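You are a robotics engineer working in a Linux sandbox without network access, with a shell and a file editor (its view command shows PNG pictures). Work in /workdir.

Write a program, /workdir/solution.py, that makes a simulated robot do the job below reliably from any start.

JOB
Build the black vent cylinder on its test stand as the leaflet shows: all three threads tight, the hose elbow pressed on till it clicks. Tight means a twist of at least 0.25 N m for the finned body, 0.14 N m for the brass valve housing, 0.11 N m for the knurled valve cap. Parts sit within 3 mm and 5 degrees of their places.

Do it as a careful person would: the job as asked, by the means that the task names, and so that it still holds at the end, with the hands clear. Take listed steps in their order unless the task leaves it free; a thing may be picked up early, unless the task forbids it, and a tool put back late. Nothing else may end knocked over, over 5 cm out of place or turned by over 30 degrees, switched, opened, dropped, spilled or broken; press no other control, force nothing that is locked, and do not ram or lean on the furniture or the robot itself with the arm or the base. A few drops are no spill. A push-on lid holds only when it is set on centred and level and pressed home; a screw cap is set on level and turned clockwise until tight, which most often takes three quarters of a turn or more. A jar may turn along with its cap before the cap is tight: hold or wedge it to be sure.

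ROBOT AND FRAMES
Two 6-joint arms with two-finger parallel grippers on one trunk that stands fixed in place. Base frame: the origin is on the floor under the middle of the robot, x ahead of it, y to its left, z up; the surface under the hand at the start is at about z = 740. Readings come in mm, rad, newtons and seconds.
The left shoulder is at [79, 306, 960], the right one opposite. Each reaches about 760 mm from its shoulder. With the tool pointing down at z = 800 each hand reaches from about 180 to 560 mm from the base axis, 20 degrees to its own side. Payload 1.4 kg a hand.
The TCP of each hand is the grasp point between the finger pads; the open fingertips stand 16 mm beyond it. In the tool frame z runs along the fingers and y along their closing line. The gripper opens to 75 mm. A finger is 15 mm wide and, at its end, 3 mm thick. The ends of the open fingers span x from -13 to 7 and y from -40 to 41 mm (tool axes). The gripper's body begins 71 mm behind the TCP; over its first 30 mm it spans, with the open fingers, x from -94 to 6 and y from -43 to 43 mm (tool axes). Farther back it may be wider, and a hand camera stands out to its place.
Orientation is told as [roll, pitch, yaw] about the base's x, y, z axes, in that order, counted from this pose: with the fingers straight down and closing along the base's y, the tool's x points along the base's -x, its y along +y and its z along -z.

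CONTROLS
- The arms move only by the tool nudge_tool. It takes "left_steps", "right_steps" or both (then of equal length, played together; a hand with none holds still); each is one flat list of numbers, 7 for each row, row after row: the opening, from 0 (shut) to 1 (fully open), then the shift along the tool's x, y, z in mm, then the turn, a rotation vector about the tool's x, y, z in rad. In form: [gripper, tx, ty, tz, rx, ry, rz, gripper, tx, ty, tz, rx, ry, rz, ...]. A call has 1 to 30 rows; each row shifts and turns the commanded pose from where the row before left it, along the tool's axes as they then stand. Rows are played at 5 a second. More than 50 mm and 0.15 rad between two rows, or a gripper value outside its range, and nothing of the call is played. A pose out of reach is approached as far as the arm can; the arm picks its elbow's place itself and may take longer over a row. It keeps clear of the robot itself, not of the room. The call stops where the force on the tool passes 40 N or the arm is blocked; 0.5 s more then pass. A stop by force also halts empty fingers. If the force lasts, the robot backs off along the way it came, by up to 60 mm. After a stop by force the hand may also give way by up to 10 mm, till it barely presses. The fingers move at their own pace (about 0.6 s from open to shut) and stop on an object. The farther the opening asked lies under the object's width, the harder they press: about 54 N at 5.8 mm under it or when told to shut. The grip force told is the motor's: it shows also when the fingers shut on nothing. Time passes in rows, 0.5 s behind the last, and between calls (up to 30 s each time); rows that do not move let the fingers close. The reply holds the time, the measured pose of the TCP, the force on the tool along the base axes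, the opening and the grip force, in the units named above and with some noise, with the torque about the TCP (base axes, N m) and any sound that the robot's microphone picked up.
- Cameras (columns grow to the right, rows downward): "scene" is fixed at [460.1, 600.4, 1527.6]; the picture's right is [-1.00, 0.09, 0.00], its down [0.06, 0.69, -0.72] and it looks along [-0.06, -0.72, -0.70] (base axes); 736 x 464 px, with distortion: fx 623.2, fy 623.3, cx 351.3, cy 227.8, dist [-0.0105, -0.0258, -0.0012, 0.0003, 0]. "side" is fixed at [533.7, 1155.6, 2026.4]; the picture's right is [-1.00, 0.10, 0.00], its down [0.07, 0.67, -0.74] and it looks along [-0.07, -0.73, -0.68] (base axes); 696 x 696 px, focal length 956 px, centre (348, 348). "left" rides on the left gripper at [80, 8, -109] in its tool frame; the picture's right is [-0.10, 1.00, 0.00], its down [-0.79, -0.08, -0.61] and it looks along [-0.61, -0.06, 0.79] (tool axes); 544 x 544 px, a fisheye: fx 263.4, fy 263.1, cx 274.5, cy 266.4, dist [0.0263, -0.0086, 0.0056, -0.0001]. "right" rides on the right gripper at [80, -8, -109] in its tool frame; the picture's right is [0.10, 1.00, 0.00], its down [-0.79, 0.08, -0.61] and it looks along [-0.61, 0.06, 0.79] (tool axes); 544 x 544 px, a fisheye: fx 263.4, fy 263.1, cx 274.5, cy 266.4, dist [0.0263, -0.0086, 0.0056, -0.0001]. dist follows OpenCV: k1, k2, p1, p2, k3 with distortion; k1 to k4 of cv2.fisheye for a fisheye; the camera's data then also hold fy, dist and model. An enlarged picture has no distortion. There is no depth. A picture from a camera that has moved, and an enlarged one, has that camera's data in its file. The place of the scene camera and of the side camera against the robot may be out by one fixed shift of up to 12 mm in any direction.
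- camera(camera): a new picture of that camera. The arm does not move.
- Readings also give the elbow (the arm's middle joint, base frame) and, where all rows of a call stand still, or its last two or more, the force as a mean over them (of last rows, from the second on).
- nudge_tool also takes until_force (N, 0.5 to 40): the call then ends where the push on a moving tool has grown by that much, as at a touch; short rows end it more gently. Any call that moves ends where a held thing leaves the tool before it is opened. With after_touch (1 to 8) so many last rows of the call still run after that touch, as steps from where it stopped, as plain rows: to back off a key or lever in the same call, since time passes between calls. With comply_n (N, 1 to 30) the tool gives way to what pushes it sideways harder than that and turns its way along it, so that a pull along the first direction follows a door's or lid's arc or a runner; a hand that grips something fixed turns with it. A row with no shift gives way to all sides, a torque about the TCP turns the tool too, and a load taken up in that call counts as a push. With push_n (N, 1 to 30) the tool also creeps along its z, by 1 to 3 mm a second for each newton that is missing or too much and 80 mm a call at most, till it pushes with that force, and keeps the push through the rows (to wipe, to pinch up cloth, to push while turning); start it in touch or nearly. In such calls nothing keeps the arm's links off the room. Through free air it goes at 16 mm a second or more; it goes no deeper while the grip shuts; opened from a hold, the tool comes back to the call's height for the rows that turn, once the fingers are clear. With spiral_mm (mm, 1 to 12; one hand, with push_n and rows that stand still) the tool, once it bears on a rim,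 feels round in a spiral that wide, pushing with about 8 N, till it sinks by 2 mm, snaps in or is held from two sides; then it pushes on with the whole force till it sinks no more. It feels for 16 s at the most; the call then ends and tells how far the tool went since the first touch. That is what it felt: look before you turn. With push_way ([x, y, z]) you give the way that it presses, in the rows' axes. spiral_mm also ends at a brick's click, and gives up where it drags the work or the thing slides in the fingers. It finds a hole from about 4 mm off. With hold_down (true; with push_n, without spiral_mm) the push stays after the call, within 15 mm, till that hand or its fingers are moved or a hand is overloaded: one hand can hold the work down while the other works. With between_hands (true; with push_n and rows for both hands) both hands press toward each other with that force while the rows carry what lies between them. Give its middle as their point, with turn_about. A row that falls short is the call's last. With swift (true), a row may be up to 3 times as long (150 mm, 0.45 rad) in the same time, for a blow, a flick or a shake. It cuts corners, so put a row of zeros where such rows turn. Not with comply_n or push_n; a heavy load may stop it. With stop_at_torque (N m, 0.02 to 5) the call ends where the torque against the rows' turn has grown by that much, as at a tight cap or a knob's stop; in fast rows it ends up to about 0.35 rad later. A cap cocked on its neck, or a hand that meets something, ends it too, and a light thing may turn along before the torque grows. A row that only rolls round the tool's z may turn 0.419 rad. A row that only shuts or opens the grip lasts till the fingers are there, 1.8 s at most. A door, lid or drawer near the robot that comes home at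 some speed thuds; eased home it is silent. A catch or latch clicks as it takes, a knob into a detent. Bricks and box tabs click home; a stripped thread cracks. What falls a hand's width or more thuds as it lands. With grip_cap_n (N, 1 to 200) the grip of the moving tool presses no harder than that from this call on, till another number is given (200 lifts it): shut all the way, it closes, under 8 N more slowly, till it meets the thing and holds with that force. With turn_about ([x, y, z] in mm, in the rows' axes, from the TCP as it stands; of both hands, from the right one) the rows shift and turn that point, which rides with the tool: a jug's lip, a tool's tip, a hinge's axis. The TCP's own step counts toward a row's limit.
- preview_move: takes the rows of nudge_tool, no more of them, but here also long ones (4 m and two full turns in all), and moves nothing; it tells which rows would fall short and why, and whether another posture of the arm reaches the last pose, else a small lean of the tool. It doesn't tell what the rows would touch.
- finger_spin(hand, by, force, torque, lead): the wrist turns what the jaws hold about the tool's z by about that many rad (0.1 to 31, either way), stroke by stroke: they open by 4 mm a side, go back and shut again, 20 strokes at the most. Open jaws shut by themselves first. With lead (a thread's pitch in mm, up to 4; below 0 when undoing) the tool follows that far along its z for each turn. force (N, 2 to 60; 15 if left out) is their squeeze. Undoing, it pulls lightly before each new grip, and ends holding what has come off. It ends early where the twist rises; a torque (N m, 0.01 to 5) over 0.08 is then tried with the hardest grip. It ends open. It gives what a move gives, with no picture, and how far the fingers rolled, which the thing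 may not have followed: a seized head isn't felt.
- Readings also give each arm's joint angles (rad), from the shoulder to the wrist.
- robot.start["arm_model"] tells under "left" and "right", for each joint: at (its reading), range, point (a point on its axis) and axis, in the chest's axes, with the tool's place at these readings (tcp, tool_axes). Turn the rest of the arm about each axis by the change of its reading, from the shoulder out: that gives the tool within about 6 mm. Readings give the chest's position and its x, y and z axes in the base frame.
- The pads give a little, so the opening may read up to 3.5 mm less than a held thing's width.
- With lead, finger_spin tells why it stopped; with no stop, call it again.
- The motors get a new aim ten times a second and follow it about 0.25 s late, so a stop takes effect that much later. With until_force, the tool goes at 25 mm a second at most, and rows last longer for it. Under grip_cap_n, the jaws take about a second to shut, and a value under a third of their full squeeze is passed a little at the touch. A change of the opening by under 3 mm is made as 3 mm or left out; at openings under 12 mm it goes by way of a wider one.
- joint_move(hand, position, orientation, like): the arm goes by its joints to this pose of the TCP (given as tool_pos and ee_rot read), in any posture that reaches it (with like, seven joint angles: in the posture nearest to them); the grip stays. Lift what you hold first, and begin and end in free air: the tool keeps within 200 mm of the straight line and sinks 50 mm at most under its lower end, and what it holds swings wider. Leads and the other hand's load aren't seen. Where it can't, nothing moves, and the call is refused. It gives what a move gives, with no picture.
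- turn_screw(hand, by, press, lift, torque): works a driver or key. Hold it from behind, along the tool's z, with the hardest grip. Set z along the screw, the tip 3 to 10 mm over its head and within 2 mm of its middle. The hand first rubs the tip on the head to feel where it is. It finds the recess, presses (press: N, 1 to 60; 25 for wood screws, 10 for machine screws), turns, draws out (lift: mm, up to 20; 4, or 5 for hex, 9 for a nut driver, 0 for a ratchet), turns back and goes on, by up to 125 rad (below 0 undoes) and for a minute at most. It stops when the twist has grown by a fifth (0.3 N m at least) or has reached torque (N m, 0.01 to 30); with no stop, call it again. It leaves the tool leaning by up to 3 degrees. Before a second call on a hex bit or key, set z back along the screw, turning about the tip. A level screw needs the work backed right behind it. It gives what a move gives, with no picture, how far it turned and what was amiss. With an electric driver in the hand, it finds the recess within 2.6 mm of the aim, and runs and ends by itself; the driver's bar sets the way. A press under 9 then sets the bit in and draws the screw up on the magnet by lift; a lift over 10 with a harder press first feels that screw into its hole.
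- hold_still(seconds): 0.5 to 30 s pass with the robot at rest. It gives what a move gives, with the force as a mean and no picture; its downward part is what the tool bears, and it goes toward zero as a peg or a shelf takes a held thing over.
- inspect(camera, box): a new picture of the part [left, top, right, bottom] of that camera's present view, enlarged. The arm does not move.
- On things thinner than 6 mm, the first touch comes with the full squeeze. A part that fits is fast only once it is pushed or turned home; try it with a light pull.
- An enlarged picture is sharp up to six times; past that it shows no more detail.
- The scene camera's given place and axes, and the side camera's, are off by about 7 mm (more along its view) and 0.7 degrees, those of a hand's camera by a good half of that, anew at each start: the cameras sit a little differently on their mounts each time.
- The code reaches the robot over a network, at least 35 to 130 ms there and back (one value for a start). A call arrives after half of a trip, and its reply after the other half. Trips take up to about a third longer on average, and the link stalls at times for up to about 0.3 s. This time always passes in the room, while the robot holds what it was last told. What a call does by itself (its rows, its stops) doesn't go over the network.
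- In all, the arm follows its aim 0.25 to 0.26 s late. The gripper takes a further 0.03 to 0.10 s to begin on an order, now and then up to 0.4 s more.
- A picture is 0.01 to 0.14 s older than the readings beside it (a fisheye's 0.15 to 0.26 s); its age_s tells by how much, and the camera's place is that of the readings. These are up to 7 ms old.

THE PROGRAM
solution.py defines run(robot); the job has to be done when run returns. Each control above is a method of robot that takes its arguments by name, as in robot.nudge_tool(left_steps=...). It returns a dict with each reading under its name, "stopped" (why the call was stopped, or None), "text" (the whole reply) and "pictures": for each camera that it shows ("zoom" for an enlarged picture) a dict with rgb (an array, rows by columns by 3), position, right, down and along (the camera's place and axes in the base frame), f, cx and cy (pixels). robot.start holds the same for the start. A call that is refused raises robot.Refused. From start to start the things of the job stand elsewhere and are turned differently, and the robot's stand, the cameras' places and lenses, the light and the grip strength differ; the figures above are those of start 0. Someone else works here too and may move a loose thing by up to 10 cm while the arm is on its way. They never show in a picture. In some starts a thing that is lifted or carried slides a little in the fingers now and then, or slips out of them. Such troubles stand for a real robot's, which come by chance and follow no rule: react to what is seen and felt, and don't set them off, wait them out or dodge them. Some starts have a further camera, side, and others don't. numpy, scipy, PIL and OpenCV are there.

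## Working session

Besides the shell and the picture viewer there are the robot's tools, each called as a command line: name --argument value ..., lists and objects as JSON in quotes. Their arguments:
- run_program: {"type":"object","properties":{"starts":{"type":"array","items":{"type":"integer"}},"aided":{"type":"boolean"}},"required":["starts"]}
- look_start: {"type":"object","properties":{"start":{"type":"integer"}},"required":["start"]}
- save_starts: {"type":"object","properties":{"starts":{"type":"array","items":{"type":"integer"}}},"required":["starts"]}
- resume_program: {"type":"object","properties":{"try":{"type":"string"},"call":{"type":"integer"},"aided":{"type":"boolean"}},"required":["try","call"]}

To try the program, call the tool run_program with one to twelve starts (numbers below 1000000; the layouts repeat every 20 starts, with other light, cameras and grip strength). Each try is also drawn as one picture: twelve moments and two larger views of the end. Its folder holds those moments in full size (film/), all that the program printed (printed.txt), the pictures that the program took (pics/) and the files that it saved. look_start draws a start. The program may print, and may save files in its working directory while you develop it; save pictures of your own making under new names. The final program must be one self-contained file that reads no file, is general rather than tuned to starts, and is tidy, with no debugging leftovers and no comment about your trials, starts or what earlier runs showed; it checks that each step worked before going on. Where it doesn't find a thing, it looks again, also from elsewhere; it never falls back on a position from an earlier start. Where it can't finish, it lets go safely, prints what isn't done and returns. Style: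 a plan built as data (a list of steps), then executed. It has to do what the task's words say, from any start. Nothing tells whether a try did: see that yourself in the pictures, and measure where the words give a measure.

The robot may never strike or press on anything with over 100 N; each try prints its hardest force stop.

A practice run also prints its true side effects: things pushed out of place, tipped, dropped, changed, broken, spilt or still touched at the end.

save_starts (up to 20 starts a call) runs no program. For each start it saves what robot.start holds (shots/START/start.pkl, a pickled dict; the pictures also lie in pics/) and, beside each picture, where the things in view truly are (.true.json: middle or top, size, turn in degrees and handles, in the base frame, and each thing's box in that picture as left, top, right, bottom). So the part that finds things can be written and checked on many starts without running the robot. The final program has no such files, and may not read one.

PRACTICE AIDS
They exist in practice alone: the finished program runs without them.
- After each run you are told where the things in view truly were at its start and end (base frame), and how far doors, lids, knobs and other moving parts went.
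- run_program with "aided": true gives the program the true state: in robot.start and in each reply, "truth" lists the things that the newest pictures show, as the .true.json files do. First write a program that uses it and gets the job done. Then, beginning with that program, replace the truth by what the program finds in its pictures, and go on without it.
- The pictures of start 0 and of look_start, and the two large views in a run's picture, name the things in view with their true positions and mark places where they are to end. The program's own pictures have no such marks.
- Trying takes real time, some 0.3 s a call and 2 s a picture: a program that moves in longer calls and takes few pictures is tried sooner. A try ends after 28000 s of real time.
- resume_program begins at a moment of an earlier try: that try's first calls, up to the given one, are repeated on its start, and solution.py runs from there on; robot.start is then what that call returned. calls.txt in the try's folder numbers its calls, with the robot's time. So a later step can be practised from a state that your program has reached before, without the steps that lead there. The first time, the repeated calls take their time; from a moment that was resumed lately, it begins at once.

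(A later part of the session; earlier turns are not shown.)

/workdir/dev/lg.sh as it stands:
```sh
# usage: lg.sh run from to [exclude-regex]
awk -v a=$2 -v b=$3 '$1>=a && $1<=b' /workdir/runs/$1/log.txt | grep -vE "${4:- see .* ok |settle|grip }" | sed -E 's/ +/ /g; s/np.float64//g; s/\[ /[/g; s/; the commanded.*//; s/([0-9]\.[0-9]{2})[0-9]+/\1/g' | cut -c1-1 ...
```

View /workdir/runs/034_start1/film.png

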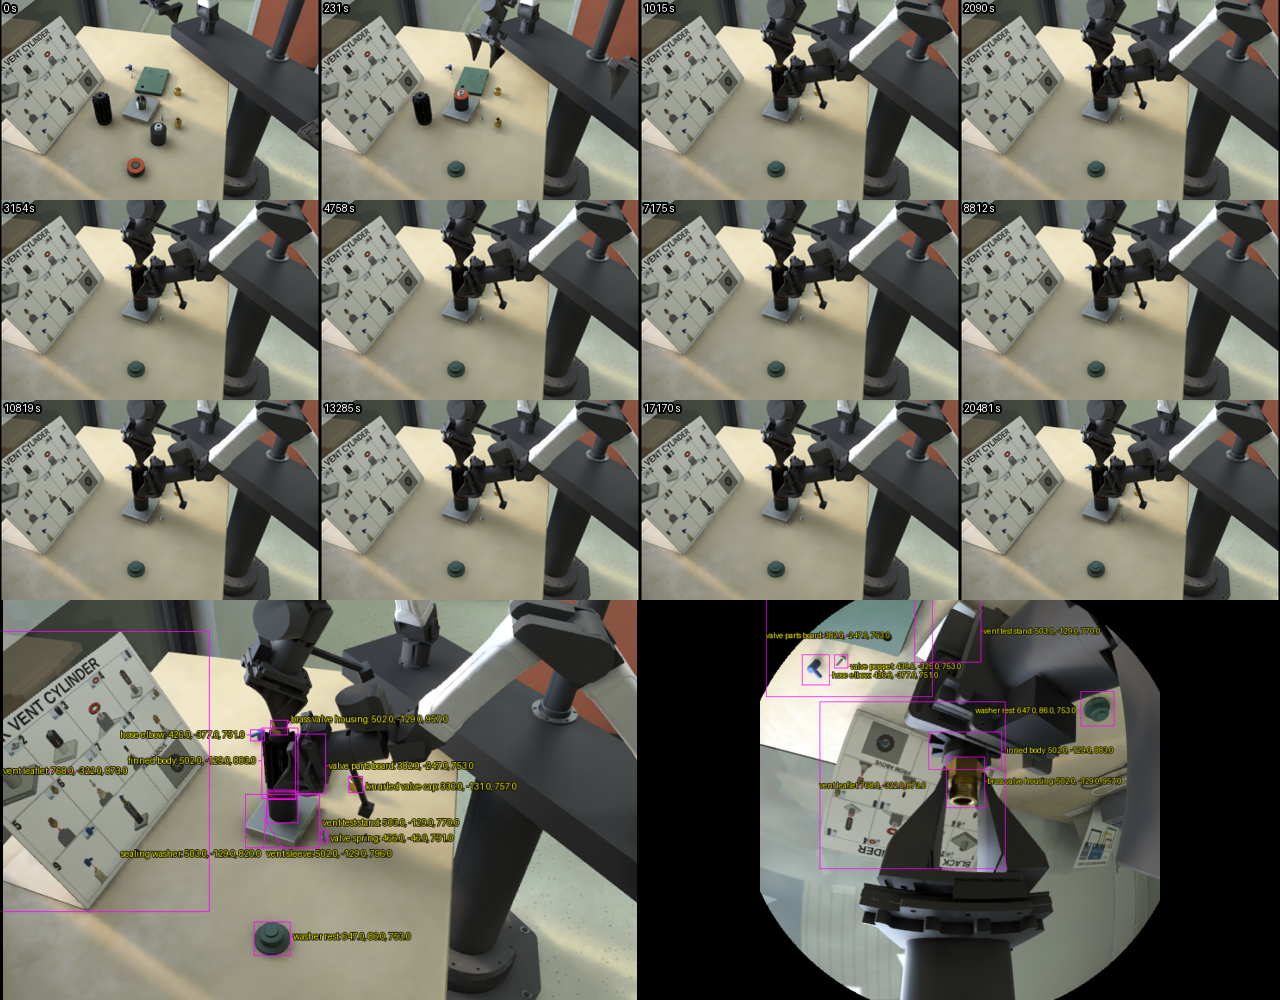

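```bash
cd /workdir; grep -n ">> \(mount\|recover\|site\)\|TROUBLE" runs/034_start3/log.txt | cut -c1-150; sh dev/lg.sh 034_start3 330 640 | cut -c1-160 | head -90
```

```text
126: 141    79 >> site_stand 
206: 253   190 >> mount sleeve cpu 19
230: 282   216 TROUBLE in mount the right arm was stopped: stopped in row 7 (right hand): the held thing left the tool; the commanded pose is now the 
231: 282   216 >> recover 
232: 283   220 >> mount sleeve cpu 22
332: 384   299 >> mount washer cpu 30
594: 653   500 TROUBLE in mount the washer does not go onto the sleeve
595: 653   500 >> recover 
608: 677   528 >> mount washer cpu 45
622: 693   542 TROUBLE in pick the washer is no longer where it was
623: 693   542 TROUBLE in mount the washer is no longer where it was
624: 693   542 >> recover 
625: 697   550 >> mount washer cpu 48
684: 774   610 TROUBLE in press the right arm was stopped: stopped in row 2 (right hand): the held thing left the tool; the commanded pose is now the 
685: 774   610 TROUBLE in mount the right arm was stopped: stopped in row 2 (right hand): the held thing left the tool; the commanded pose is now the 
686: 774   610 >> recover 
687: 779   622 >> mount washer cpu 54
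715: 817   651 TROUBLE in mount the left arm has no free way
 330 267 OFF right [-2.2 -5.8 -7. -1.8 2. 0.6] q [0.7 0.3 2.5 -0.7 0.7 0.4] sag [9 7 3 -8 9 17]
 331 268 OFF right [-2.3 -5.6 -7.2 -1.8 2.1 0.6] q [0.7 0.3 2.5 -0.7 0.7 0.4] sag [11 7 4 -10 10 17]
 340 269 < watch [-0.5 -1.1 69.5] tilt [0.1 -0.1] guide [0. 0.] in hand [34.2 0.1 22.1] lean 67.2 roll -0.2 w 52.7
 341 272 OFF right [-2.8 -6.4 -6.4 -1.6 1.6 0.5] q [0.7 0.4 2.5 -0.7 0.7 0.4] sag [11 7 4 -10 10 17]
 342 273 OFF right [-4.4 -6.9 -7.6 -1.6 1.7 0.3] q [0.7 0.4 2.5 -0.7 0.7 0.4] sag [10 8 -1 0 9 15]
 343 274 OFF right [-5. -6.7 -8.3 -1.5 1.6 0.2] q [0.7 0.4 2.5 -0.7 0.7 0.4] sag [9 7 -6 3 5 12]
 344 275 OFF right [-5.3 -6.1 -9. -1.6 1.7 0.4] q [0.7 0.4 2.5 -0.7 0.7 0.4] sag [7 5 -9 8 1 9]
 345 276 OFF right [-5.8 -6.6 -10.2 -1.8 2. 0.4] q [0.7 0.4 2.5 -0.7 0.7 0.4] sag [5 3 -9 9 1 10]
 346 278 OFF right [-5.4 -6.2 -10.7 -1.9 2. 0.7] q [0.7 0.4 2.5 -0.7 0.7 0.4] sag [5 2 -9 6 2 10]
 355 279 < watch [0.8 0.3 62.1] tilt [0.2 -0.1] guide [0. 0.] in hand [34.2 0.1 22. ] lean 67.2 roll -0.2 w 52.7
 356 282 OFF right [-4.2 -4.4 -6.9 -1.7 1.8 0.6] q [0.7 0.4 2.5 -0.7 0.7 0.4] sag [5 2 -7 3 3 11]
 356 282 < press ((2.5), 0.0) [2. -0.9 62.4] tilt [-0.2 0.1] F [-1. 0.3 -0.9]
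 357 283 < press ((2.5), 1.5) [-1.8 2. 57.4] tilt [0.4 -0.4] F [-0.8 0.1 -1.5]
 358 284 OFF right [-4.5 -5.4 -8.1 -1.6 1.8 0.6] q [0.7 0.4 2.5 -0.8 0.7 0.4] sag [4 4 -6 -2 6 12]
 358 284 < press ((2.55), 0.5) [-1. -0. 53.4] tilt [0.2 -0.2] F [-1.1 -0.9 -0.6]
 359 285 OFF right [-5.9 -6.1 -9.3 -2. 2.2 0.6] q [0.7 0.4 2.5 -0.8 0.7 0.4] sag [5 6 -6 -6 7 11]
 359 285 < press ((6.62), 0) [-0.1 -0.1 46.9] tilt [0.1 0. ] F [-1.6 -0.6 -1.3]
 360 287 OFF right [-5.6 -6.1 -8.2 -2.1 2.3 0.6] q [0.7 0.5 2.5 -0.8 0.7 0.4] sag [5 6 -5 -8 5 11]
 360 287 < press ((8.0), 0) [0. -0.2 40. ] tilt [0.1 -0.1] F [-0.3 -0.2 0.6]
 361 288 OFF right [-5.5 -6.7 -9.1 -2.1 2.3 0.5] q [0.7 0.5 2.5 -0.9 0.7 0.4] sag [5 6 -4 -11 5 11]
 361 288 < press ((8.0), 0) [-0.5 -0.5 32.1] tilt [0.1 0. ] F [-1.3 0.1 -0.3]
 362 290 OFF right [-5.6 -6.3 -9.2 -2.1 2.1 0.5] q [0.7 0.5 2.5 -0.9 0.7 0.4] sag [6 6 -4 -10 5 12]
 362 290 < press ((8.0), 0) [0.1 -0.1 24. ] tilt [-0. 0.2] F [-0.9 -1.1 -0.6]
 363 291 OFF right [-5.7 -6.3 -9.8 -2.1 2. 0.5] q [0.7 0.6 2.5 -0.9 0.7 0.4] sag [5 5 -4 -7 4 13]
 363 291 < press ((2.54), 0) [-0. -0. 20.8] tilt [-0. 0.2] F [-0.3 0.1 -0.8]
 372 292 < watch [0.1 -1. 20.7] tilt [0. 0.1] guide [0. 0.] in hand [34.3 0.1 22. ] lean 67.2 roll -0.2 w 52.7
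 384 299 < seated sleeve [-0.2 0.3 18.8] [0.1 -0. ]
 384 299 >> mount washer cpu 30
 395 309 >> pick ('right', 'washer', 'lean 0.40 r 545')
 400 321 OFF right [2.4 1.2 9.8 0.4 -0.5 -0.3] q [0.7 1. 1.1 0.7 -0. -0. ] sag [0 0 0 0 0 0]
 404 324 OFF right [1.8 1.4 9.1 0.5 -0.5 -0.2] q [0.7 1. 1.1 0.6 -0. -0. ] sag [0 8 9 -9 -1 -2]
 417 335 < pick [-2.1 -0.1 8.7] lean 22.5 roll -1.2 w 52.3 meant [0.6 -0. 11.8]
 428 345 < watch [-1.3 4. 99.5] tilt [0.5 -1.4] guide [0.1 0.1] in hand [-2.1 -0.1 8.4] lean 22.4 roll -2.4 w 52.3
 442 353 < watch [-0.1 -1. 81.1] tilt [0.4 -0.3] guide [0.1 0.1] in hand [-2. -0.1 8.3] lean 22.5 roll -2.8 w 52.3
 455 360 < watch [0.5 -0.8 74.6] tilt [0.2 -0. ] guide [0.1 0.1] in hand [-2.1 -0.1 8.3] lean 22.6 roll -3.0 w 52.3
 456 363 < press ((2.5), 0.0) [1.1 1.4 73.4] tilt [-0.2 -0.1] F [-3.4 -2. -0.1]
 457 364 < press ((2.5), 0) [0.2 1.7 72.6] tilt [-0.2 -0.1] F [0. -0.3 0.9]
 458 365 < press ((2.5), 0) [0.1 -0.1 70.6] tilt [-0.2 -0.1] F [3.6 1.7 0.9]
 459 366 < press ((2.5), 0) [-0.1 0.4 69.4] tilt [0.1 0.1] F [1.6 -0.1 0.1]
 460 367 < press ((2.63), 0) [-0.5 -0. 68. ] tilt [-0. 0.] F [0.5 0.2 0.8]
 461 368 < press ((2.5), 0) [-0.2 -0.5 67.5] tilt [-0.1 -0. ] F [1.6 0.7 0.7]
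 462 369 OFF right [5. 3.2 9.6 0.9 -1.5 0.1] q [0.5 0.5 1.8 0.4 0. 0. ] sag [0 10 0 6 3 -1]
 462 369 < press ((2.5), 1.0) [-0. -0.3 66.9] tilt [-0.1 0.1] F [-1.2 -0.2 0.3]
 463 370 OFF right [8.1 4.3 12.9 1.1 -2. 0.1] q [0.5 0.5 1.8 0.4 0. 0. ] sag [0 11 0 6 2 0]
 463 370 < press ((2.5), 2.0) [0.1 -0.5 66.5] tilt [0.2 0.2] F [-2. -1. 1.3]
 464 371 OFF right [11. 5.6 16.3 1.5 -2.6 0.2] q [0.5 0.5 1.8 0.4 0. 0. ] sag [0 9 1 2 3 0]
 464 371 < press ((2.5), 3.0) [-0.1 -0.4 66.3] tilt [0.3 0.1] F [1.4 0.3 3.6]
 465 375 OFF right [10.2 6.3 16. 1.7 -2.9 0.2] q [0.5 0.5 1.8 0.4 0. 0. ] sag [0 9 1 2 3 0]
 465 375 < wiggle (3.0,) [-0.9 0.3 66. ] tilt [-0. -0.2] F [-0.4 0.3 2.7]
 474 376 < watch [-0.6 0.4 66.3] tilt [-0. -0.4] guide [0.1 0.1] in hand [-2.1 -0.1 8.2] lean 22.5 roll -3.2 w 52.3
 475 379 OFF right [10. 7.1 16.4 2. -2.8 0.4] q [0.5 0.5 1.8 0.4 0. 0. ] sag [0 11 -1 5 6 1]
 475 379 < press ((2.5), 3.0) [-0.9 0.9 66.3] tilt [0.1 -0.3] F [-2.4 -1. 3.8]
 476 383 OFF right [10.2 6.7 16.4 1.9 -2.8 0.3] q [0.5 0.5 1.8 0.4 0. 0. ] sag [0 11 -1 5 6 1]
 476 383 < wiggle (3.0,) [-0.7 0.5 66.3] tilt [0.1 -0.2] F [-1. -0.8 4.1]
 485 384 < watch [-0.6 0.5 66.3] tilt [0.2 -0.3] guide [0.1 0.1] in hand [-2.1 -0.1 8.1] lean 22.5 roll -3.3 w 52.3
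 486 386 OFF right [10. 6.9 16.4 2.2 -2.7 0.3] q [0.5 0.5 1.8 0.4 0. 0. ] sag [0 12 -2 6 9 1]
 486 386 < press ((2.5), 3.0) [-0.6 0.5 66.3] tilt [0.2 -0.3] F [-1.3 -0.3 4.6]
 498 391 < watch [0.3 -0.8 82.1] tilt [-0.1 0.1] guide [0.1 0.1] in hand [-2. -0.1 8.2] lean 22.5 roll -3.4 w 52.3
 510 397 < watch [-0.6 -0.2 75.5] tilt [-0.2 -0.1] guide [0.1 0.1] in hand [-2. -0.1 8.1] lean 22.5 roll -3.4 w 52.3
 511 399 < press ((2.5), 0.0) [-1.9 -0.6 71.8] tilt [0.4 0.2] F [-2.8 -1. 0. ]
 512 401 < press ((2.5), 0) [-0. 0.1 69.5] tilt [0.2 0.1] F [-0.4 -0.6 0.3]
 513 402 < press ((2.5), 0) [-0.3 0.6 67.9] tilt [0.2 0.1] F [0.3 0.4 -0.2]
 514 403 OFF right [2.1 0.9 9.5 0.5 -0.3 0.1] q [0.5 0.5 1.8 0.5 0.1 0. ] sag [2 15 6 -9 6 2]
 514 403 < press ((2.5), 0) [0.2 0.2 67.5] tilt [0.1 0. ] F [-2.9 -1.7 3.1]
 515 404 OFF right [4.6 3.1 12.9 1. -1.2 0.2] q [0.5 0.5 1.8 0.4 0.1 0. ] sag [2 14 8 -11 6 2]
 515 404 < press ((2.5), 1.0) [-0.5 0.8 67.3] tilt [-0.1 -0.1] F [-1.2 -0.6 4.1]
 516 405 OFF right [7.2 5. 16. 1.3 -1.9 0.3] q [0.5 0.5 1.8 0.4 0.1 0. ] sag [1 14 7 -10 6 1]
 516 405 < press ((2.5), 2.0) [-0.7 0.8 67.1] tilt [0. -0.] F [0.2 -0.8 2.9]
 517 406 OFF right [9.9 7.2 19. 1.6 -2.7 0.3] q [0.5 0.5 1.8 0.4 0.1 0. ] sag [0 15 7 -10 7 2]
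 517 406 < press ((2.5), 3.0) [-0.7 1.2 66.8] tilt [-0. 0.1] F [-3.9 -3. 5.3]
 518 410 OFF right [10.1 5.6 18.5 1.7 -2.7 0.1] q [0.5 0.5 1.8 0.4 0.1 0. ] sag [0 15 7 -10 7 2]
 518 410 < wiggle (3.0,) [-0.4 -0.4 66.3] tilt [-0.1 -0.1] F [-1.4 -1.1 5.2]
 527 411 < watch [-0.5 0.3 66.6] tilt [-0.1 -0.1] guide [0.1 0.1] in hand [-2.1 -0.1 8. ] lean 22.4 roll -3.5 w 52.3
 528 413 OFF right [9.9 6.3 19.1 1.8 -2.8 0.2] q [0.5 0.5 1.8 0.4 0.1 0. ] sag [0 16 4 -7 7 1]
 528 413 < press ((2.5), 3.0) [-0.3 0. 66.5] tilt [-0.1 -0.1] F [-1. 0.1 4.6]
 529 417 OFF right [9.7 7.1 19.1 2. -2.7 0.3] q [0.5 0.5 1.8 0.4 0.1 0. ] sag [0 16 4 -7 7 1]
 529 417 < wiggle (3.0,) [-0.5 0.8 66.5] tilt [-0. -0.3] F [-1.9 -2. 6.4]
 538 419 < watch [-0.5 0.5 66.5] tilt [-0. -0.3] guide [0.1 0.1] in hand [-2. -0.1 8. ] lean 22.4 roll -3.5 w 52.3
 539 421 OFF right [9.8 6.6 19.1 2.1 -2.7 0.2] q [0.5 0.5 1.8 0.4 0.1 0. ] sag [0 18 1 -4 9 1]
 539 421 < press ((2.5), 3.0) [-0.2 0.1 66.4] tilt [0. -0.2] F [-2.7 -0.8 5.4]
 552 426 < watch [0.3 -0.4 82.6] tilt [-0.2 -0.1] guide [0.1 0.1] in hand [-2. -0.1 8.1] lean 22.4 roll -3.5 w 52.3
 567 436 < watch [-0.5 0.7 74.4] tilt [0.2 -0.3] guide [0.1 0.1] in hand [-2.1 -0.1 8.3] lean 22.4 roll -3.5 w 52.3
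 568 438 < press ((2.5), 0.0) [0.2 0.1 72.7] tilt [0.3 -0.2] F [-2.9 -1.4 -1.4]
 569 440 < press ((2.5), 0) [1. 1.7 72.3] tilt [-0.2 -0.2] F [0.7 0.1 0.6]
 570 440 < press ((2.5), 1.0) [-0.7 -0.1 69.1] tilt [0.3 0.1] F [0.3 -1.1 0.3]
 571 442 < press ((2.94), 0.0) [-0.1 0.8 68.3] tilt [0.3 0.1] F [-0.9 -0.6 0.2]
 572 443 < press ((2.5), 0) [0.7 0.2 67.8] tilt [-0.1 -0.1] F [-4.5 -1.7 0.2]
 573 444 OFF right [5.2 3.1 10.9 0.9 -1.3 0.1] q [0.5 0.5 1.8 0.4 0.1 0. ] sag [1 9 7 -7 4 0]
 573 444 < press ((2.5), 1.0) [0.4 0.6 67.7] tilt [-0.2 -0.2] F [1.7 1.4 1.7]
 574 445 OFF right [7.4 5.4 13.7 1.2 -2.1 0.2] q [0.5 0.5 1.8 0.4 0.1 0. ] sag [1 9 6 -4 4 0]
```

View /workdir/runs/034_start3/film.png

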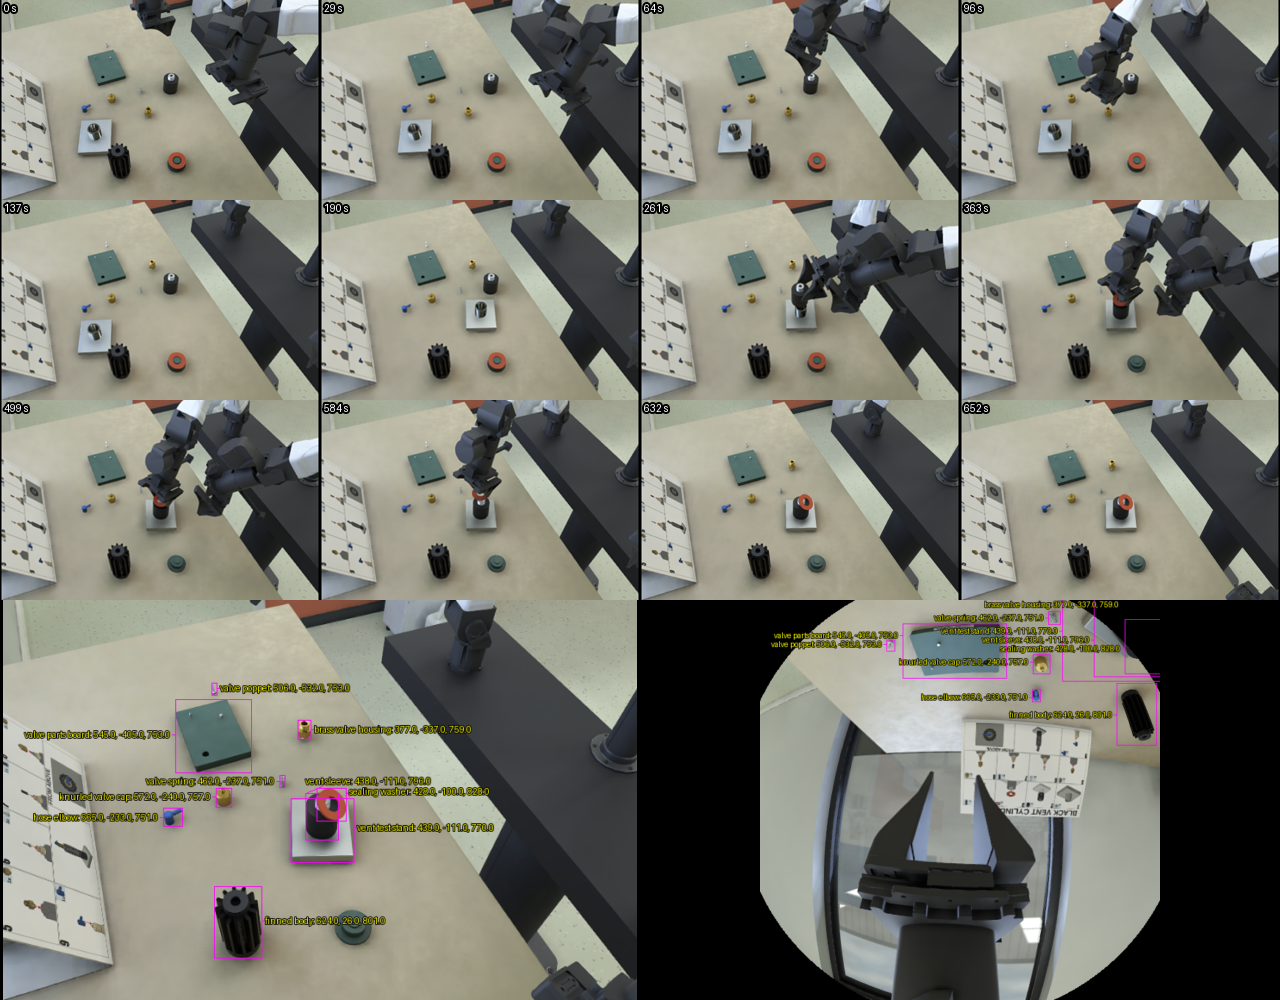

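```bash
cd /workdir; sed -i 's/|settle|grip /|settle|grip |OFF/' dev/lg.sh; sh dev/lg.sh 034_start3 260 320 "OFF|xxx" | grep -v "see \(stand\|washer\|cap\|body\|housing\|elbow\|poppet\|spring\)" | cut -c1-150 | head -40; echo ...; sh dev/lg.sh 034_start3 653 817 "OFF|settle|see (stand|sleeve|cap|body|housing|elbow|poppet|spring)" | cut -c1-150 | grep -v "see washer s" | head -70
```

```text
 262 190 >> pick ('right', 'sleeve', 'lean 0.30 r 306')
 266 200 see sleeve right ok q=0.91 sh=1.00 d2=2 w2=0 [0.9 -0.4 0.3 0.2 0.1 0.1] err [2.4 -1.3 0. ]
 268 203 settle right 2 [-0.1 -1.1 0.1 -0.2 -0.1 -0.3]
 270 204 see sleeve right ok q=0.90 sh=1.00 d2=1 w2=0 [0.2 -0.4 0.1 0.3 0.1 0.1] err [2.3 -1.3 0. ]
 271 206 settle right 1 [-0.3 -0.9 -1.9 -0.2 0.1 -0.3]
 273 207 see sleeve right ok q=0.88 sh=1.00 d2=1 w2=0 [-0.2 -0.4 0.2 0.2 0.1 0.1] err [2.3 -1.4 0. ]
 275 209 settle right 2 [-0.1 -0.7 0.3 0. -0.1 -0.2]
 276 210 grip right 52.9
 279 213 see sleeve scene ok q=0.86 sh=0.44 d2=0 w2=0 [0.4 0.4 0.9 0.1 -0.1 0. ] err [2.8 -1.7 0.5]
 280 213 see sleeve side ok q=0.89 sh=0.55 d2=0 w2=0 [0. 0.4 1.5 -0.1 0. -0. ] err [2.8 -1.7 0.4]
 281 213 see sleeve right ok q=0.84 sh=1.00 d2=0 w2=0 [-0.1 0.2 0.1 0.2 0. 0. ] err [3. -1.7 0.5]
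 281 213 < pick [11.9 -0. 47.3] lean 17.4 roll 0.0 w 52.9 meant [11.3 0. 47.8]
 282 216 ! stopped in row 7 (right hand): the held thing left the tool
 282 216 TEXT stopped in row 7 (right hand): the held thing left the tool
 282 216 TROUBLE in mount the right arm was stopped: stopped in row 7 (right hand): the held thing left the tool
 282 216 >> recover 
 283 220 >> mount sleeve cpu 22
 294 221 see sleeve scene ok q=0.92 sh=1.00 d2=1 w2=0 [-2. -0.8 1.8 0. 3.5 4.3] err [1.9 -2.4 -0.5]
 295 221 see sleeve side ok q=0.88 sh=1.00 d2=0 w2=0 [-0.1 -0.8 -0.4 0. -0.1 -0. ] err [2.1 -2. 0. ]
 296 221 see sleeve left ok q=0.91 sh=0.96 d2=0 w2=0 [0.5 -0. -0.6 -0. -0.1 0.1] err [2. -1.9 0. ]
 297 221 see sleeve right ok q=0.86 sh=1.00 d2=0 w2=0 [-0.2 0.2 -0.4 0. 0. -0.1] err [1.9 -2. 0.1]
 297 221 < suppose sleeve scene [425.3 -187.4 766.8] [-0.3 -1. 0. ] 1.07
 297 221 FIND sleeve True [426.5 -189.2 766.5] [-0.3 -0.9 0. ] err [1.9 -2. 0.1] cpu 2.0
 297 221 >> pick ('right', 'sleeve', 'lean 1.17 r 380')
 301 235 see sleeve right ok q=0.83 sh=1.00 d2=2 w2=1 [1. 0.5 1.1 -0.5 -0.1 -0.1] err [2.3 -2.1 -0.1]
 302 236 settle right 1 [1. -1. -0.5 -0. 0. 0.1]
 304 238 see sleeve right ok q=0.84 sh=1.00 d2=1 w2=0 [0.4 -0.1 0.8 -0.5 0. -0.1] err [2.6 -2.2 -0.1]
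 306 240 settle right 2 [1. -0.3 1.5 -0. -0.2 0. ]
 308 242 see sleeve right ok q=0.85 sh=1.00 d2=2 w2=1 [0.6 1.6 0.6 -0.5 -0. 0.1] err [2.6 -2.8 -0.1]
 310 244 settle right 2 [0.3 -0.2 1.1 -0.1 -0.3 -0.1]
 311 245 grip right 52.7
 314 248 see sleeve scene ok q=0.93 sh=0.88 d2=2 w2=1 [1.6 0.1 1.8 -0.1 0. 0.1] err [2.9 -2. -0.3]
 315 248 see sleeve right ok q=0.73 sh=1.00 d2=2 w2=0 [0.6 0.6 -0.7 -0.2 -0. -0.1] err [3.1 -1.9 0.5]
 315 248 < pick [34.3 -0. 21.8] lean 67.0 roll -0.2 w 52.7 meant [34.9 0. 23.3]
...
 653 500 < press ((2.5), 3.0) [-0.6 0.6 68.2] tilt [-0.2 -0.2] F [-1.3 -2.6 4.8]
 653 500 TROUBLE in mount the washer does not go onto the sleeve
 653 500 >> recover 
 657 511 >> set_down 
 662 515 see washer right ok q=0.73 sh=1.00 d2=0 w2=0 [-0. -0.1 0.1 -0.2 -0.1 -0. ] err [2.7 -3. -0.3]
 668 520 see washer right ok q=0.72 sh=1.00 d2=1 w2=0 [-0. -0. -0.3 -0.3 -0.1 -0.2] err [2.2 -2.8 0.1]
 677 528 see washer right ok q=0.85 sh=1.00 d2=0 w2=0 [0. 0.2 -0. -0.2 -0. -0. ] err [3. -2.7 0. ]
 677 528 >> mount washer cpu 45
 681 534 see washer right ok q=0.86 sh=1.00 d2=0 w2=0 [0.2 -0.1 -0.3 0.3 -0. -0.1] err [2.9 -2.7 0. ]
 687 534 >> pick ('right', 'washer', 'lean 0.30 r 376')
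 690 542 see washer right NO q=0.03 sh=1.00 d2=0 w2=0 [-0.8 0.1 0.2 -0. -0.1 0. ] err [1.9 82.3 0. ]
 693 542 see washer right NO q=0.03 sh=1.00 d2=0 w2=0 [-0.7 -0.2 -0.2 -0. -0.1 0. ] err [1.9 82.3 0. ]
 693 542 TROUBLE in pick the washer is no longer where it was
 693 542 TROUBLE in mount the washer is no longer where it was
 693 542 >> recover 
 697 550 >> mount washer cpu 48
 700 551 see washer right NO q=0.02 sh=1.00 d2=0 w2=0 [0.4 -0.3 -0.5 0. 0. 0. ] err [1.9 82.3 0. ]
 712 551 see washer right ok q=0.85 sh=1.00 d2=0 w2=0 [0.3 -0.1 -0.2 0.1 0. 0.1] err [2.4 -2.7 -0.1]
 712 551 < suppose washer scene [421. -502.4 740. ] [0. 0. 1.] 1.13
 712 551 FIND washer True [420.4 -504.7 739.9] [0. 0. 1.] err [2.4 -2.7 -0.1] cpu 0.4
 712 551 >> pick ('right', 'washer', 'lean 0.30 r 411')
 716 561 see washer right ok q=0.89 sh=1.00 d2=3 w2=1 [-2. 0.5 -0.1 -0.1 -0.1 0.1] err [2.3 -3.2 0. ]
 720 565 see washer right ok q=0.87 sh=1.00 d2=0 w2=0 [-0.5 0. -0.1 -0. -0. 0. ] err [2.3 -3.3 0.1]
 723 568 see washer right ok q=0.85 sh=1.00 d2=0 w2=0 [-0.1 -0.2 -0.2 0.1 0. 0. ] err [2.1 -3.2 0. ]
 728 574 grip right 51.7
 733 577 see washer right ok q=0.76 sh=0.99 d2=1 w2=0 [-0.2 0.2 0.3 -0.1 0.1 0.1] err [3.1 -3.2 0.1]
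 733 577 < pick [1.2 -0.1 17.4] lean 17.2 roll -0.0 w 51.7 meant [1.9 -0. 17.4]
 743 589 see washer left ok q=0.86 sh=0.65 d2=0 w2=0 [0.1 -0.2 0.7 0. -0. -0.1] err [2.9 -1.2 -0.7]
 744 589 see washer right ok q=0.73 sh=1.00 d2=0 w2=0 [-0. 0.1 -0.1 -0.1 -0. -0. ] err [2.9 -1.1 -0.6]
 744 589 < watch [3.2 -1.7 101.3] tilt [-0.7 -0.1] guide [0.1 0.1] in hand [1.1 -0.1 17.6] lean 17.1 roll -0.0 w 51.7
 759 599 see washer left ok q=0.82 sh=0.66 d2=0 w2=0 [0.1 -0.3 0.4 -0.1 -0. -0. ] err [2.5 -1.5 -0.7]
 760 599 see washer right ok q=0.75 sh=1.00 d2=0 w2=0 [-0.1 0.2 -0.1 -0. -0. -0. ] err [2.5 -1.5 -0.7]
 760 599 < watch [-0.5 0.7 79.8] tilt [0. -0.] guide [0.1 0.1] in hand [1.1 -0.1 17.7] lean 17.1 roll -0.0 w 51.7
 771 605 see washer left ok q=0.82 sh=0.66 d2=1 w2=0 [0.1 0.3 -0.1 -0.1 0.1 0.4] err [3. -1.9 -0.9]
 772 605 see washer right ok q=0.75 sh=1.00 d2=0 w2=0 [-0. 0.1 -0.1 -0.2 -0. -0. ] err [3. -1.9 -0.9]
 772 605 < watch [-0.9 0.3 75.1] tilt [-0.1 -0. ] guide [0.1 0.1] in hand [1.1 -0.1 17.5] lean 17.1 roll 0.0 w 51.7
 773 608 < press ((2.5), 0.0) [0.5 -0.6 74.5] tilt [-0.3 -0.1] F [-1.1 -0.5 0.1]
 774 610 ! stopped in row 2 (right hand): the held thing left the tool
 774 610 TROUBLE in press the right arm was stopped: stopped in row 2 (right hand): the held thing left the tool
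 774 610 TROUBLE in mount the right arm was stopped: stopped in row 2 (right hand): the held thing left the tool
 774 610 >> recover 
 779 622 >> mount washer cpu 54
 788 623 < suppose washer scene [398.2 -170.9 740. ] [0. 0. 1.] 0.00
 789 623 < suppose washer scene [219.7 -722.8 762. ] [0. 0. 1.] 0.00
 791 623 < suppose washer left [519.2 -233.1 740. ] [0. 0. 1.] 0.00
 793 623 see washer right NO q=0.42 sh=0.25 d2=5 w2=2 [-5.4 -3.7 -7.4 0.4 0.1 0.1] err [69.9 58.4 -86. ]
 793 623 < suppose washer right [497.9 -41.6 740. ] [0. 0. 1.] 0.00
 793 623 FIND washer False [326.9 -324.8 1037.6] [-0.3 0. 1. ] err ? cpu 0.8
 797 632 < suppose washer scene [398.2 -170.9 740. ] [0. 0. 1.] 0.00
 800 632 FIND washer False [248.9 -458.4 1034. ] [-0.2 0.1 1. ] err ? cpu 0.5
 804 642 < suppose washer scene [398.2 -170.9 740. ] [0. 0. 1.] 0.00
 806 642 < suppose washer side [470.6 -37.2 740. ] [0. 0. 1.] 0.00
 807 642 < suppose washer left [499.3 -216.3 740. ] [0. 0. 1.] 0.00
 809 642 see washer right NO q=0.00 sh=0.00 d2=0 w2=0 [0. 0. 0. 0. 0. 0.] err [83.1 45.7 -86. ]
 809 642 < suppose washer right [511.1 -54.3 740. ] [0. 0. 1.] 0.00
 809 642 FIND washer False [317.7 -180.3 1033.7] [-0.3 -0.1 1. ] err ? cpu 0.8
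 813 651 < suppose washer scene [398.2 -170.9 740. ] [0. 0. 1.] 0.00
 814 651 < suppose washer scene [219.7 -722.8 762. ] [0. 0. 1.] 0.00
 817 651 FIND washer False [460.4 -377.8 1036.3] [-0.4 0.1 0.9] err ? cpu 0.6
 817 651 TROUBLE in mount the left arm has no free way
```

```bash
cd /workdir; grep -n ">> \(mount\|recover\|site\|set_aside\)\|TROUBLE" runs/034_start15/log.txt | cut -c1-110; a=$(grep ">> mount elbow" runs/034_start15/log.txt | head -1 | awk '{print $1}'); sh dev/lg.sh 034_start15 $a 1560 | grep -v "suppose\|FIND\|NO q" | cut -c1-160 | head -50
```

```text
135: 149    81 >> site_stand 
145: 158    81 >> set_aside sleeve
177: 207   137 >> set_aside poppet
256: 312   241 >> mount sleeve cpu 28
323: 398   307 >> mount washer cpu 33
384: 474   370 >> mount body cpu 37
549: 688   631 >> mount housing cpu 45
695: 892   888 >> mount poppet cpu 56
758: 970   960 >> mount spring cpu 62
834:1062  1043 >> mount cap cpu 68
1020:1280  1315 >> mount elbow cpu 79
1088:1360  1389 TROUBLE in press the right arm was stopped: stopped in row 3 (right hand): the arm was blocked
1089:1360  1389 TROUBLE in mount the right arm was stopped: stopped in row 3 (right hand): the arm was blocked
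1090:1360  1389 >> recover 
1124:1395  1429 >> mount elbow cpu 84
1246:1527  1516 TROUBLE in mount the left arm has no free way
1247:1527  1516 >> recover 
1248:1529  1530 >> mount elbow cpu 140
1344:1608  1594 TROUBLE in mount the left arm has no free way
1345:1608  1594 >> recover 
1346:1610  1608 >> mount elbow cpu 183
1433:1682  1672 TROUBLE in mount the left arm has no free way
1280 1315 < seated cap [0. -0. 32.] [0.1 -0.1]
1280 1315 >> mount elbow cpu 79
1285 1325 >> pick ('right', 'elbow', 'lean 0.80 r 503')
1303 1345 < pick [9. -0. 18.3] lean 45.7 roll -0.0 w 14.9 meant [10.2 0. 18.9]
1314 1355 < watch [3.1 0.6 64.2] tilt [-0.4 -0.5] guide [0. -0.1] in hand [9.1 -0. 18.4] lean 45.8 roll -0.1 w 14.9
1329 1366 < watch [-1.6 1.1 41.6] tilt [0.1 0.2] guide [0. -0.1] in hand [9. -0.1 18.6] lean 45.8 roll -0.1 w 14.9
1339 1370 < watch [-0.9 0.9 36.3] tilt [-0.1 -0.1] guide [0. -0.1] in hand [9. -0.1 18.6] lean 45.8 roll -0.1 w 14.9
1340 1373 < press ((2.5), 0.0) [0.8 -0.4 35.3] tilt [-0.2 -0.3] F [0.2 2. 1. ]
1341 1374 < press ((2.5), 0) [-0.3 0.2 35.1] tilt [-0.2 -0.4] F [0.3 0.6 -0.3]
1342 1375 < press ((2.5), 1.0) [-0.3 -2.6 33.7] tilt [0.2 0.2] F [4.5 4.4 2.3]
1343 1376 < press ((2.5), 0.0) [0.3 0.2 33.7] tilt [-0.1 -0.2] F [1.3 1.5 1.1]
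1344 1377 < press ((2.5), 1.0) [-1. -0.8 32.3] tilt [0.2 0.1] F [0. 0. 1.5]
1345 1378 < press ((2.5), 0.0) [-0. 1.1 32.8] tilt [-0.2 -0.1] F [6.8 6.9 4.1]
1346 1379 < press ((2.5), 1.0) [-0.8 -0.4 30.2] tilt [0.2 0.3] F [5.7 5.8 3.5]
1347 1380 < press ((2.5), 0.0) [1. -0.4 27.4] tilt [0.2 0.1] F [1.5 1.4 0.5]
1355 1381 < watch [0.1 0.2 27.2] tilt [0.1 0. ] guide [0. -0.] in hand [9. -0.1 18.6] lean 45.7 roll -0.1 w 14.9
1356 1384 < press (0.5, 6) [0.9 -2.1 23.6] tilt [0.2 0.5] F [1.2 2. 7. ]
1357 1386 < press (0.5, 11) [-1. -1.6 21.4] tilt [0.3 0.4] F [0.1 -0.3 11.5]
1358 1387 < press (0.5, 15) [-2.2 -2.5 19.5] tilt [0.5 0.4] F [2.3 1.4 16.5]
1359 1388 < press (0.5, 18) [-3.2 -2.8 16.2] tilt [0.8 0.4] F [0.3 -0.9 18.4]
1360 1389 ! stopped in row 3 (right hand): the arm was blocked
1360 1389 TEXT stopped in row 3 (right hand): the arm was blocked
1360 1389 TROUBLE in press the right arm was stopped: stopped in row 3 (right hand): the arm was blocked
1360 1389 TROUBLE in mount the right arm was stopped: stopped in row 3 (right hand): the arm was blocked
1360 1389 >> recover 
1364 1400 >> set_down 
1370 1407 ! None ['heard: pop']
1395 1429 >> mount elbow cpu 84
1527 1516 TROUBLE in mount the left arm has no free way
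1527 1516 >> recover 
1529 1530 >> mount elbow cpu 140
```

View /workdir/runs/034_start15/film.png

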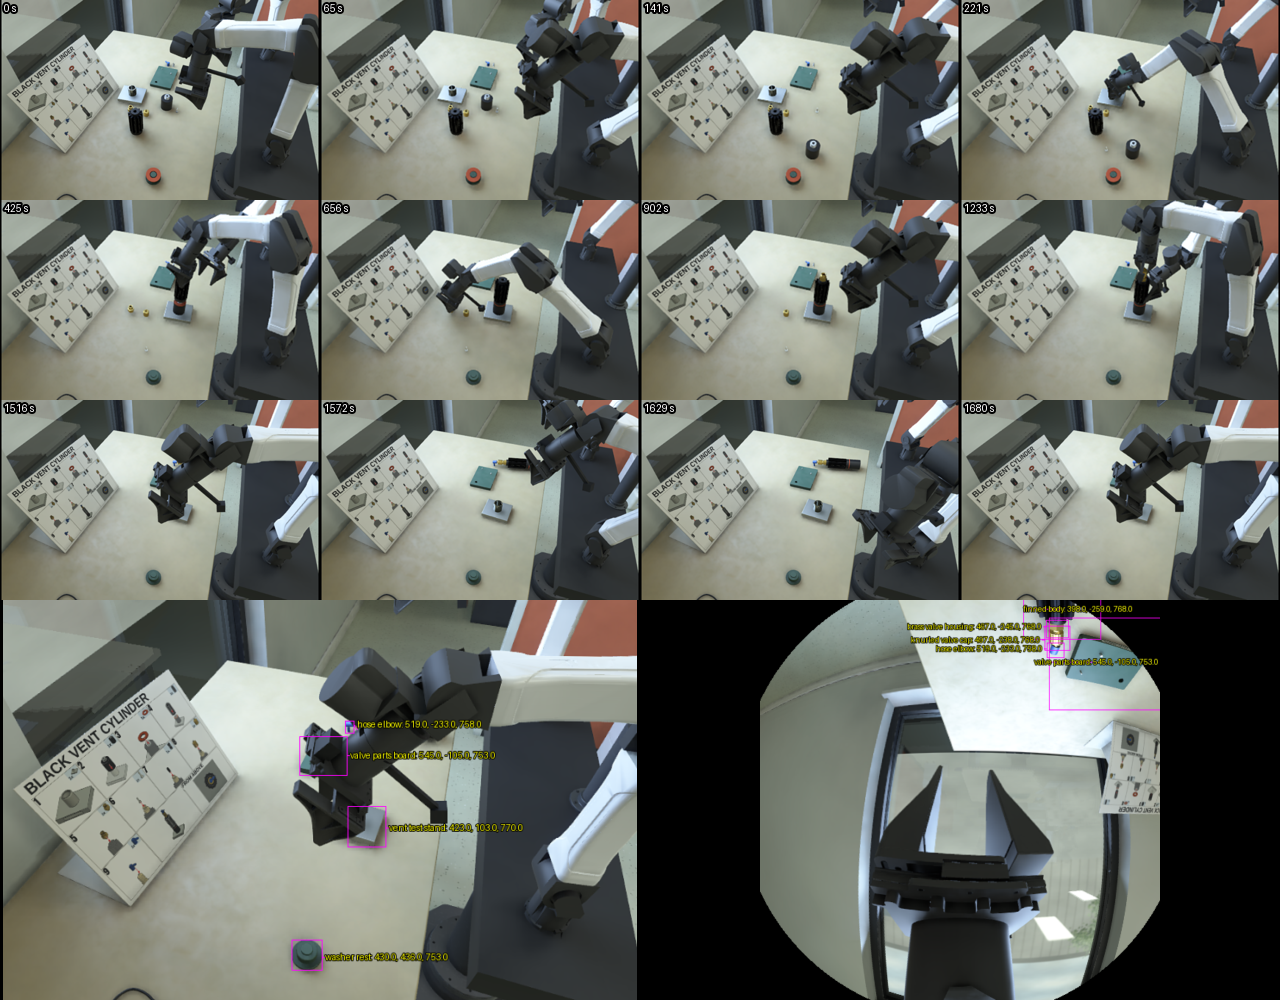

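```bash
cd /workdir; awk '$1>=1356 && $1<=1364' runs/034_start15/log.txt | grep -v "see " | cut -c1-220; for s in 7 11; do echo == $s; a=$(grep ">> mount elbow" runs/034_start$s/log.txt | head -1 | awk '{print $1}'); sh dev/lg.sh 034_start$s $a 1560 | grep -v "suppose\|FIND\|NO q" | cut -c1-140 | head -40; done; grep -h "DBG\|read_label" runs/034_start*/log.txt | cut -c12-60 | tr -s ' ' | tr '\n' ';' | sed 's/DBG//g; s/read_label[^;]*;/&\n/g'
```

```text
1356  1384    OFF right [14.1 16.5 39.2  6.  -5.7  0.2] q [ 0.8  0.5  1.1  0.7 -0.3 -0.3] sag [ -5   1   2   3 -24 -21]
1356  1384   < press (0.5, 6) [ 0.9 -2.1 23.6] tilt [0.2 0.5] F [1.2 2.  7. ]
1357  1386    OFF right [ 27.   31.9  71.4  11.5 -10.    1.1] q [ 0.8  0.5  1.2  0.7 -0.3 -0.3] sag [ -2  -3  13  -9 -18 -11]
1357  1386   < press (0.5, 11) [-1.  -1.6 21.4] tilt [0.3 0.4] F [ 0.1 -0.3 11.5]
1358  1387    OFF right [ 37.4  45.   94.2  15.8 -13.3   1.5] q [ 0.8  0.5  1.2  0.7 -0.3 -0.3] sag [  0  -6  21 -21 -10  -2]
1358  1387   < press (0.5, 15) [-2.2 -2.5 19.5] tilt [0.5 0.4] F [ 2.3  1.4 16.5]
1359  1388    OFF right [ 45.1  55.3 108.5  19.  -15.5   1.5] q [ 0.8  0.5  1.2  0.7 -0.3 -0.3] sag [  0  -5  23 -31  -4   2]
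1359  1388   < press (0.5, 18) [-3.2 -2.8 16.2] tilt [0.8 0.4] F [ 0.3 -0.9 18.4]
1360  1389    ! stopped in row 3 (right hand): the arm was blocked; the commanded pose is now the measured one ['heard: snap']
1360  1389    TEXT stopped in row 3 (right hand): the arm was blocked; the commanded pose is now the measured one
1360  1389 TROUBLE in press the right arm was stopped: stopped in row 3 (right hand): the arm was blocked; the commanded pose is now the measured one
1360  1389 TROUBLE in mount the right arm was stopped: stopped in row 3 (right hand): the arm was blocked; the commanded pose is now the measured one
1360  1389 >> recover 
1362  1392    OFF right [ -3.7  -4.5 -31.5  -3.5   2.7   0.2] q [0.9 0.5 1.1 0.7 0.1 0.1] sag [  1  -4  24 -41  -1   2]
1364  1400    OFF right [-17.3   2.4 -15.2   1.7   4.9  -0.5] q [-0.1 -0.4  1.9  1.1  0.   0. ] sag [0 0 0 0 0 0]
1364  1400 >> set_down 
== 7
1101 1048 < seated cap [-0. 0. 32.2] [0. 0.]
1101 1048 >> mount elbow cpu 75
1106 1058 >> pick ('right', 'elbow', 'lean 0.70 r 416')
1124 1078 < pick [8.6 -0.1 19.3] lean 38.6 roll 0.1 w 14.7 meant [9.1 0. 20. ]
1136 1088 < watch [2.9 -3.4 62.7] tilt [-2.1 0.3] guide [-0. -0.1] in hand [8.4 -0.1 19.5] lean 37.0 roll 0.3 w 14.7
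1150 1096 < watch [0.3 0.8 44.1] tilt [-0.6 -0. ] guide [-0. -0.1] in hand [8.3 -0.1 19.5] lean 36.4 roll 0.4 w 14.7
1162 1102 < watch [0. 1.3 38.5] tilt [-0.4 -0. ] guide [-0. -0.1] in hand [8.2 -0.1 19.4] lean 36.1 roll 0.4 w 14.7
1163 1105 < press ((2.5), 0.0) [0.8 0.5 36.6] tilt [0.1 -0. ] F [-2.9 -2.5 -2.5]
1164 1106 < press ((2.5), 0) [1. 0.3 36.5] tilt [0.1 -0. ] F [1. 1.5 0.6]
1165 1107 < press ((2.5), 1.0) [-0.9 -1.8 28.6] tilt [0.8 0. ] F [3. 4.3 3.2]
1166 1108 < press ((2.5), 0.0) [0.5 0.3 26.4] tilt [-0.4 0.2] F [5.9 8.6 5.2]
1175 1110 < watch [0.3 -0.1 25.6] tilt [-0.5 -0. ] guide [-0.1 -0. ] in hand [8.3 -0.1 19.5] lean 36.0 roll 0.4 w 14.7
1176 1112 < press (0.5, 6) [-1.4 -0.1 23.4] tilt [0.6 0.2] F [-5.6 -6. 0.8]
1177 1113 < press (0.5, 11) [-2.3 0.1 21.9] tilt [0.3 0.2] F [-3.3 -3.7 8.6]
1178 1114 < press (0.5, 15) [-3.5 -1.4 20.8] tilt [0.6 0.2] F [1.4 0.9 16.2]
1179 1115 < press (0.5, 18) [-4.2 -0.8 18.9] tilt [0.7 -0.2] F [1. 0. 18.3]
1180 1116 ! None ['heard: snap']
1180 1116 < press (0.5, 21) [-4.7 0.1 15.7] tilt [0.8 -0.1] F [-0.4 -0.8 21.9]
1192 1122 < seated elbow [0. -0.1 24.1] [-0.3 -0. ]
== 11
1184 1110 < seated cap [0.1 -0. 32. ] [-0. -0.1]
1184 1110 >> mount elbow cpu 83
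1189 1120 >> pick ('left', 'elbow', 'lean 0.60 r 544')
1211 1141 < pick [7.7 -0. 20.5] lean 34.1 roll 0.0 w 14.7 meant [7.8 -0. 20.8]
1223 1155 < watch [-0.5 -2.3 60.9] tilt [0.3 0.8] guide [-0. -0.2] in hand [7.7 -0. 20.4] lean 34.1 roll 0.1 w 14.7
1234 1160 < watch [-0.4 -0.7 44.6] tilt [0.3 0.4] guide [-0.1 -0.1] in hand [7.7 -0. 20.4] lean 34.1 roll 0.1 w 14.7
1244 1163 < watch [-0.5 0. 37.4] tilt [0.2 0.3] guide [-0.1 -0.1] in hand [7.6 -0. 20.4] lean 33.9 roll 0.1 w 14.7
1245 1166 < press ((2.5), 0.0) [-0.3 -0.2 35.4] tilt [0.2 0.2] F [1.1 -1.6 0.7]
1246 1167 < press ((2.5), 0) [-0.2 -0.4 34. ] tilt [-0.1 0.1] F [-2.2 1.1 -2.6]
1247 1168 < press ((2.5), 0) [-0.1 0.5 32.5] tilt [-0.1 0.1] F [0.9 -1.3 2.2]
1248 1169 < press ((2.5), 0) [0.2 -0.3 32.3] tilt [-0.2 0.2] F [1.9 -0.9 2.4]
1249 1170 < press ((2.5), 1.0) [-0.1 -0.3 31.8] tilt [-0.1 0.2] F [0.8 -0.5 1.8]
1250 1171 < press ((2.5), 2.0) [-0.2 0.2 29.3] tilt [0.4 -0.1] F [0.5 -0.6 1. ]
1251 1172 < press ((2.5), 1.0) [-0.5 -0.4 26. ] tilt [0.2 -0.2] F [1.6 -1.2 1.3]
1260 1173 < watch [-0. 0.3 26. ] tilt [0.3 -0.2] guide [-0.1 -0.2] in hand [7.6 -0.1 20.4] lean 33.9 roll 0.1 w 14.7
1261 1175 < press (0.5, 6) [-0.9 0.2 24.6] tilt [0.1 -0.1] F [-3.1 2.2 2.6]
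1262 1176 < press (0.5, 11) [-1. 0.5 23.7] tilt [0.3 0. ] F [1.3 -2.3 10.8]
1263 1177 < press (0.5, 15) [-1.9 0.2 23. ] tilt [0.3 0.1] F [0.9 -0.7 14.9]
1264 1178 < press (0.5, 18) [-2.1 0.5 22.2] tilt [0.2 -0.1] F [-0.3 -0.1 17.7]
1265 1179 < press (0.5, 21) [-2.5 1. 21.2] tilt [0.5 -0.2] F [-0.4 0.5 19.5]
1266 1180 ! None ['heard: snap']
1266 1180 < press (0.5, 24) [-3.1 1.9 16.1] tilt [1. -0.8] F [-0.3 0.6 23. ]
1278 1185 < seated elbow [-0. -0.1 24.2] [-0.1 -0. ]
  1 scene 0.27 0.0162;  1 side 0.5 0.2451;  1 left 0.82 0.1583; < read_label -145 -144.0;
  1 scene 0.47 0.2207;  1 left 0.57 0.1913; < read_label -103 -103.0;
  -1 right 0.44 0.0586;  1 scene 0.64 0.0068;  1 left 0.38 0.0052; < read_label 4 5.0;
  1 side 0.3 0.0085;  1 left 0.68 0.1797;  1 right 0.37 0.0759; < read_label -95 -95.0;
  1 left 0.38 0.0016;  1 right 0.49 0.0025; < read_label 89 89.0;
  1 side 0.25 0.0043;  1 left 0.78 0.0024;  1 right 0.56 0.0025; < read_label 71 71.0;
  1 side 0.39 0.1855;  1 right 0.43 0.0952; < read_label -120 -120.0;
  -1 scene 0.68 0.0021;  1 side 0.6 0.2412;  1 left 0.41 0.0876; < read_label -170 -169.0;
```

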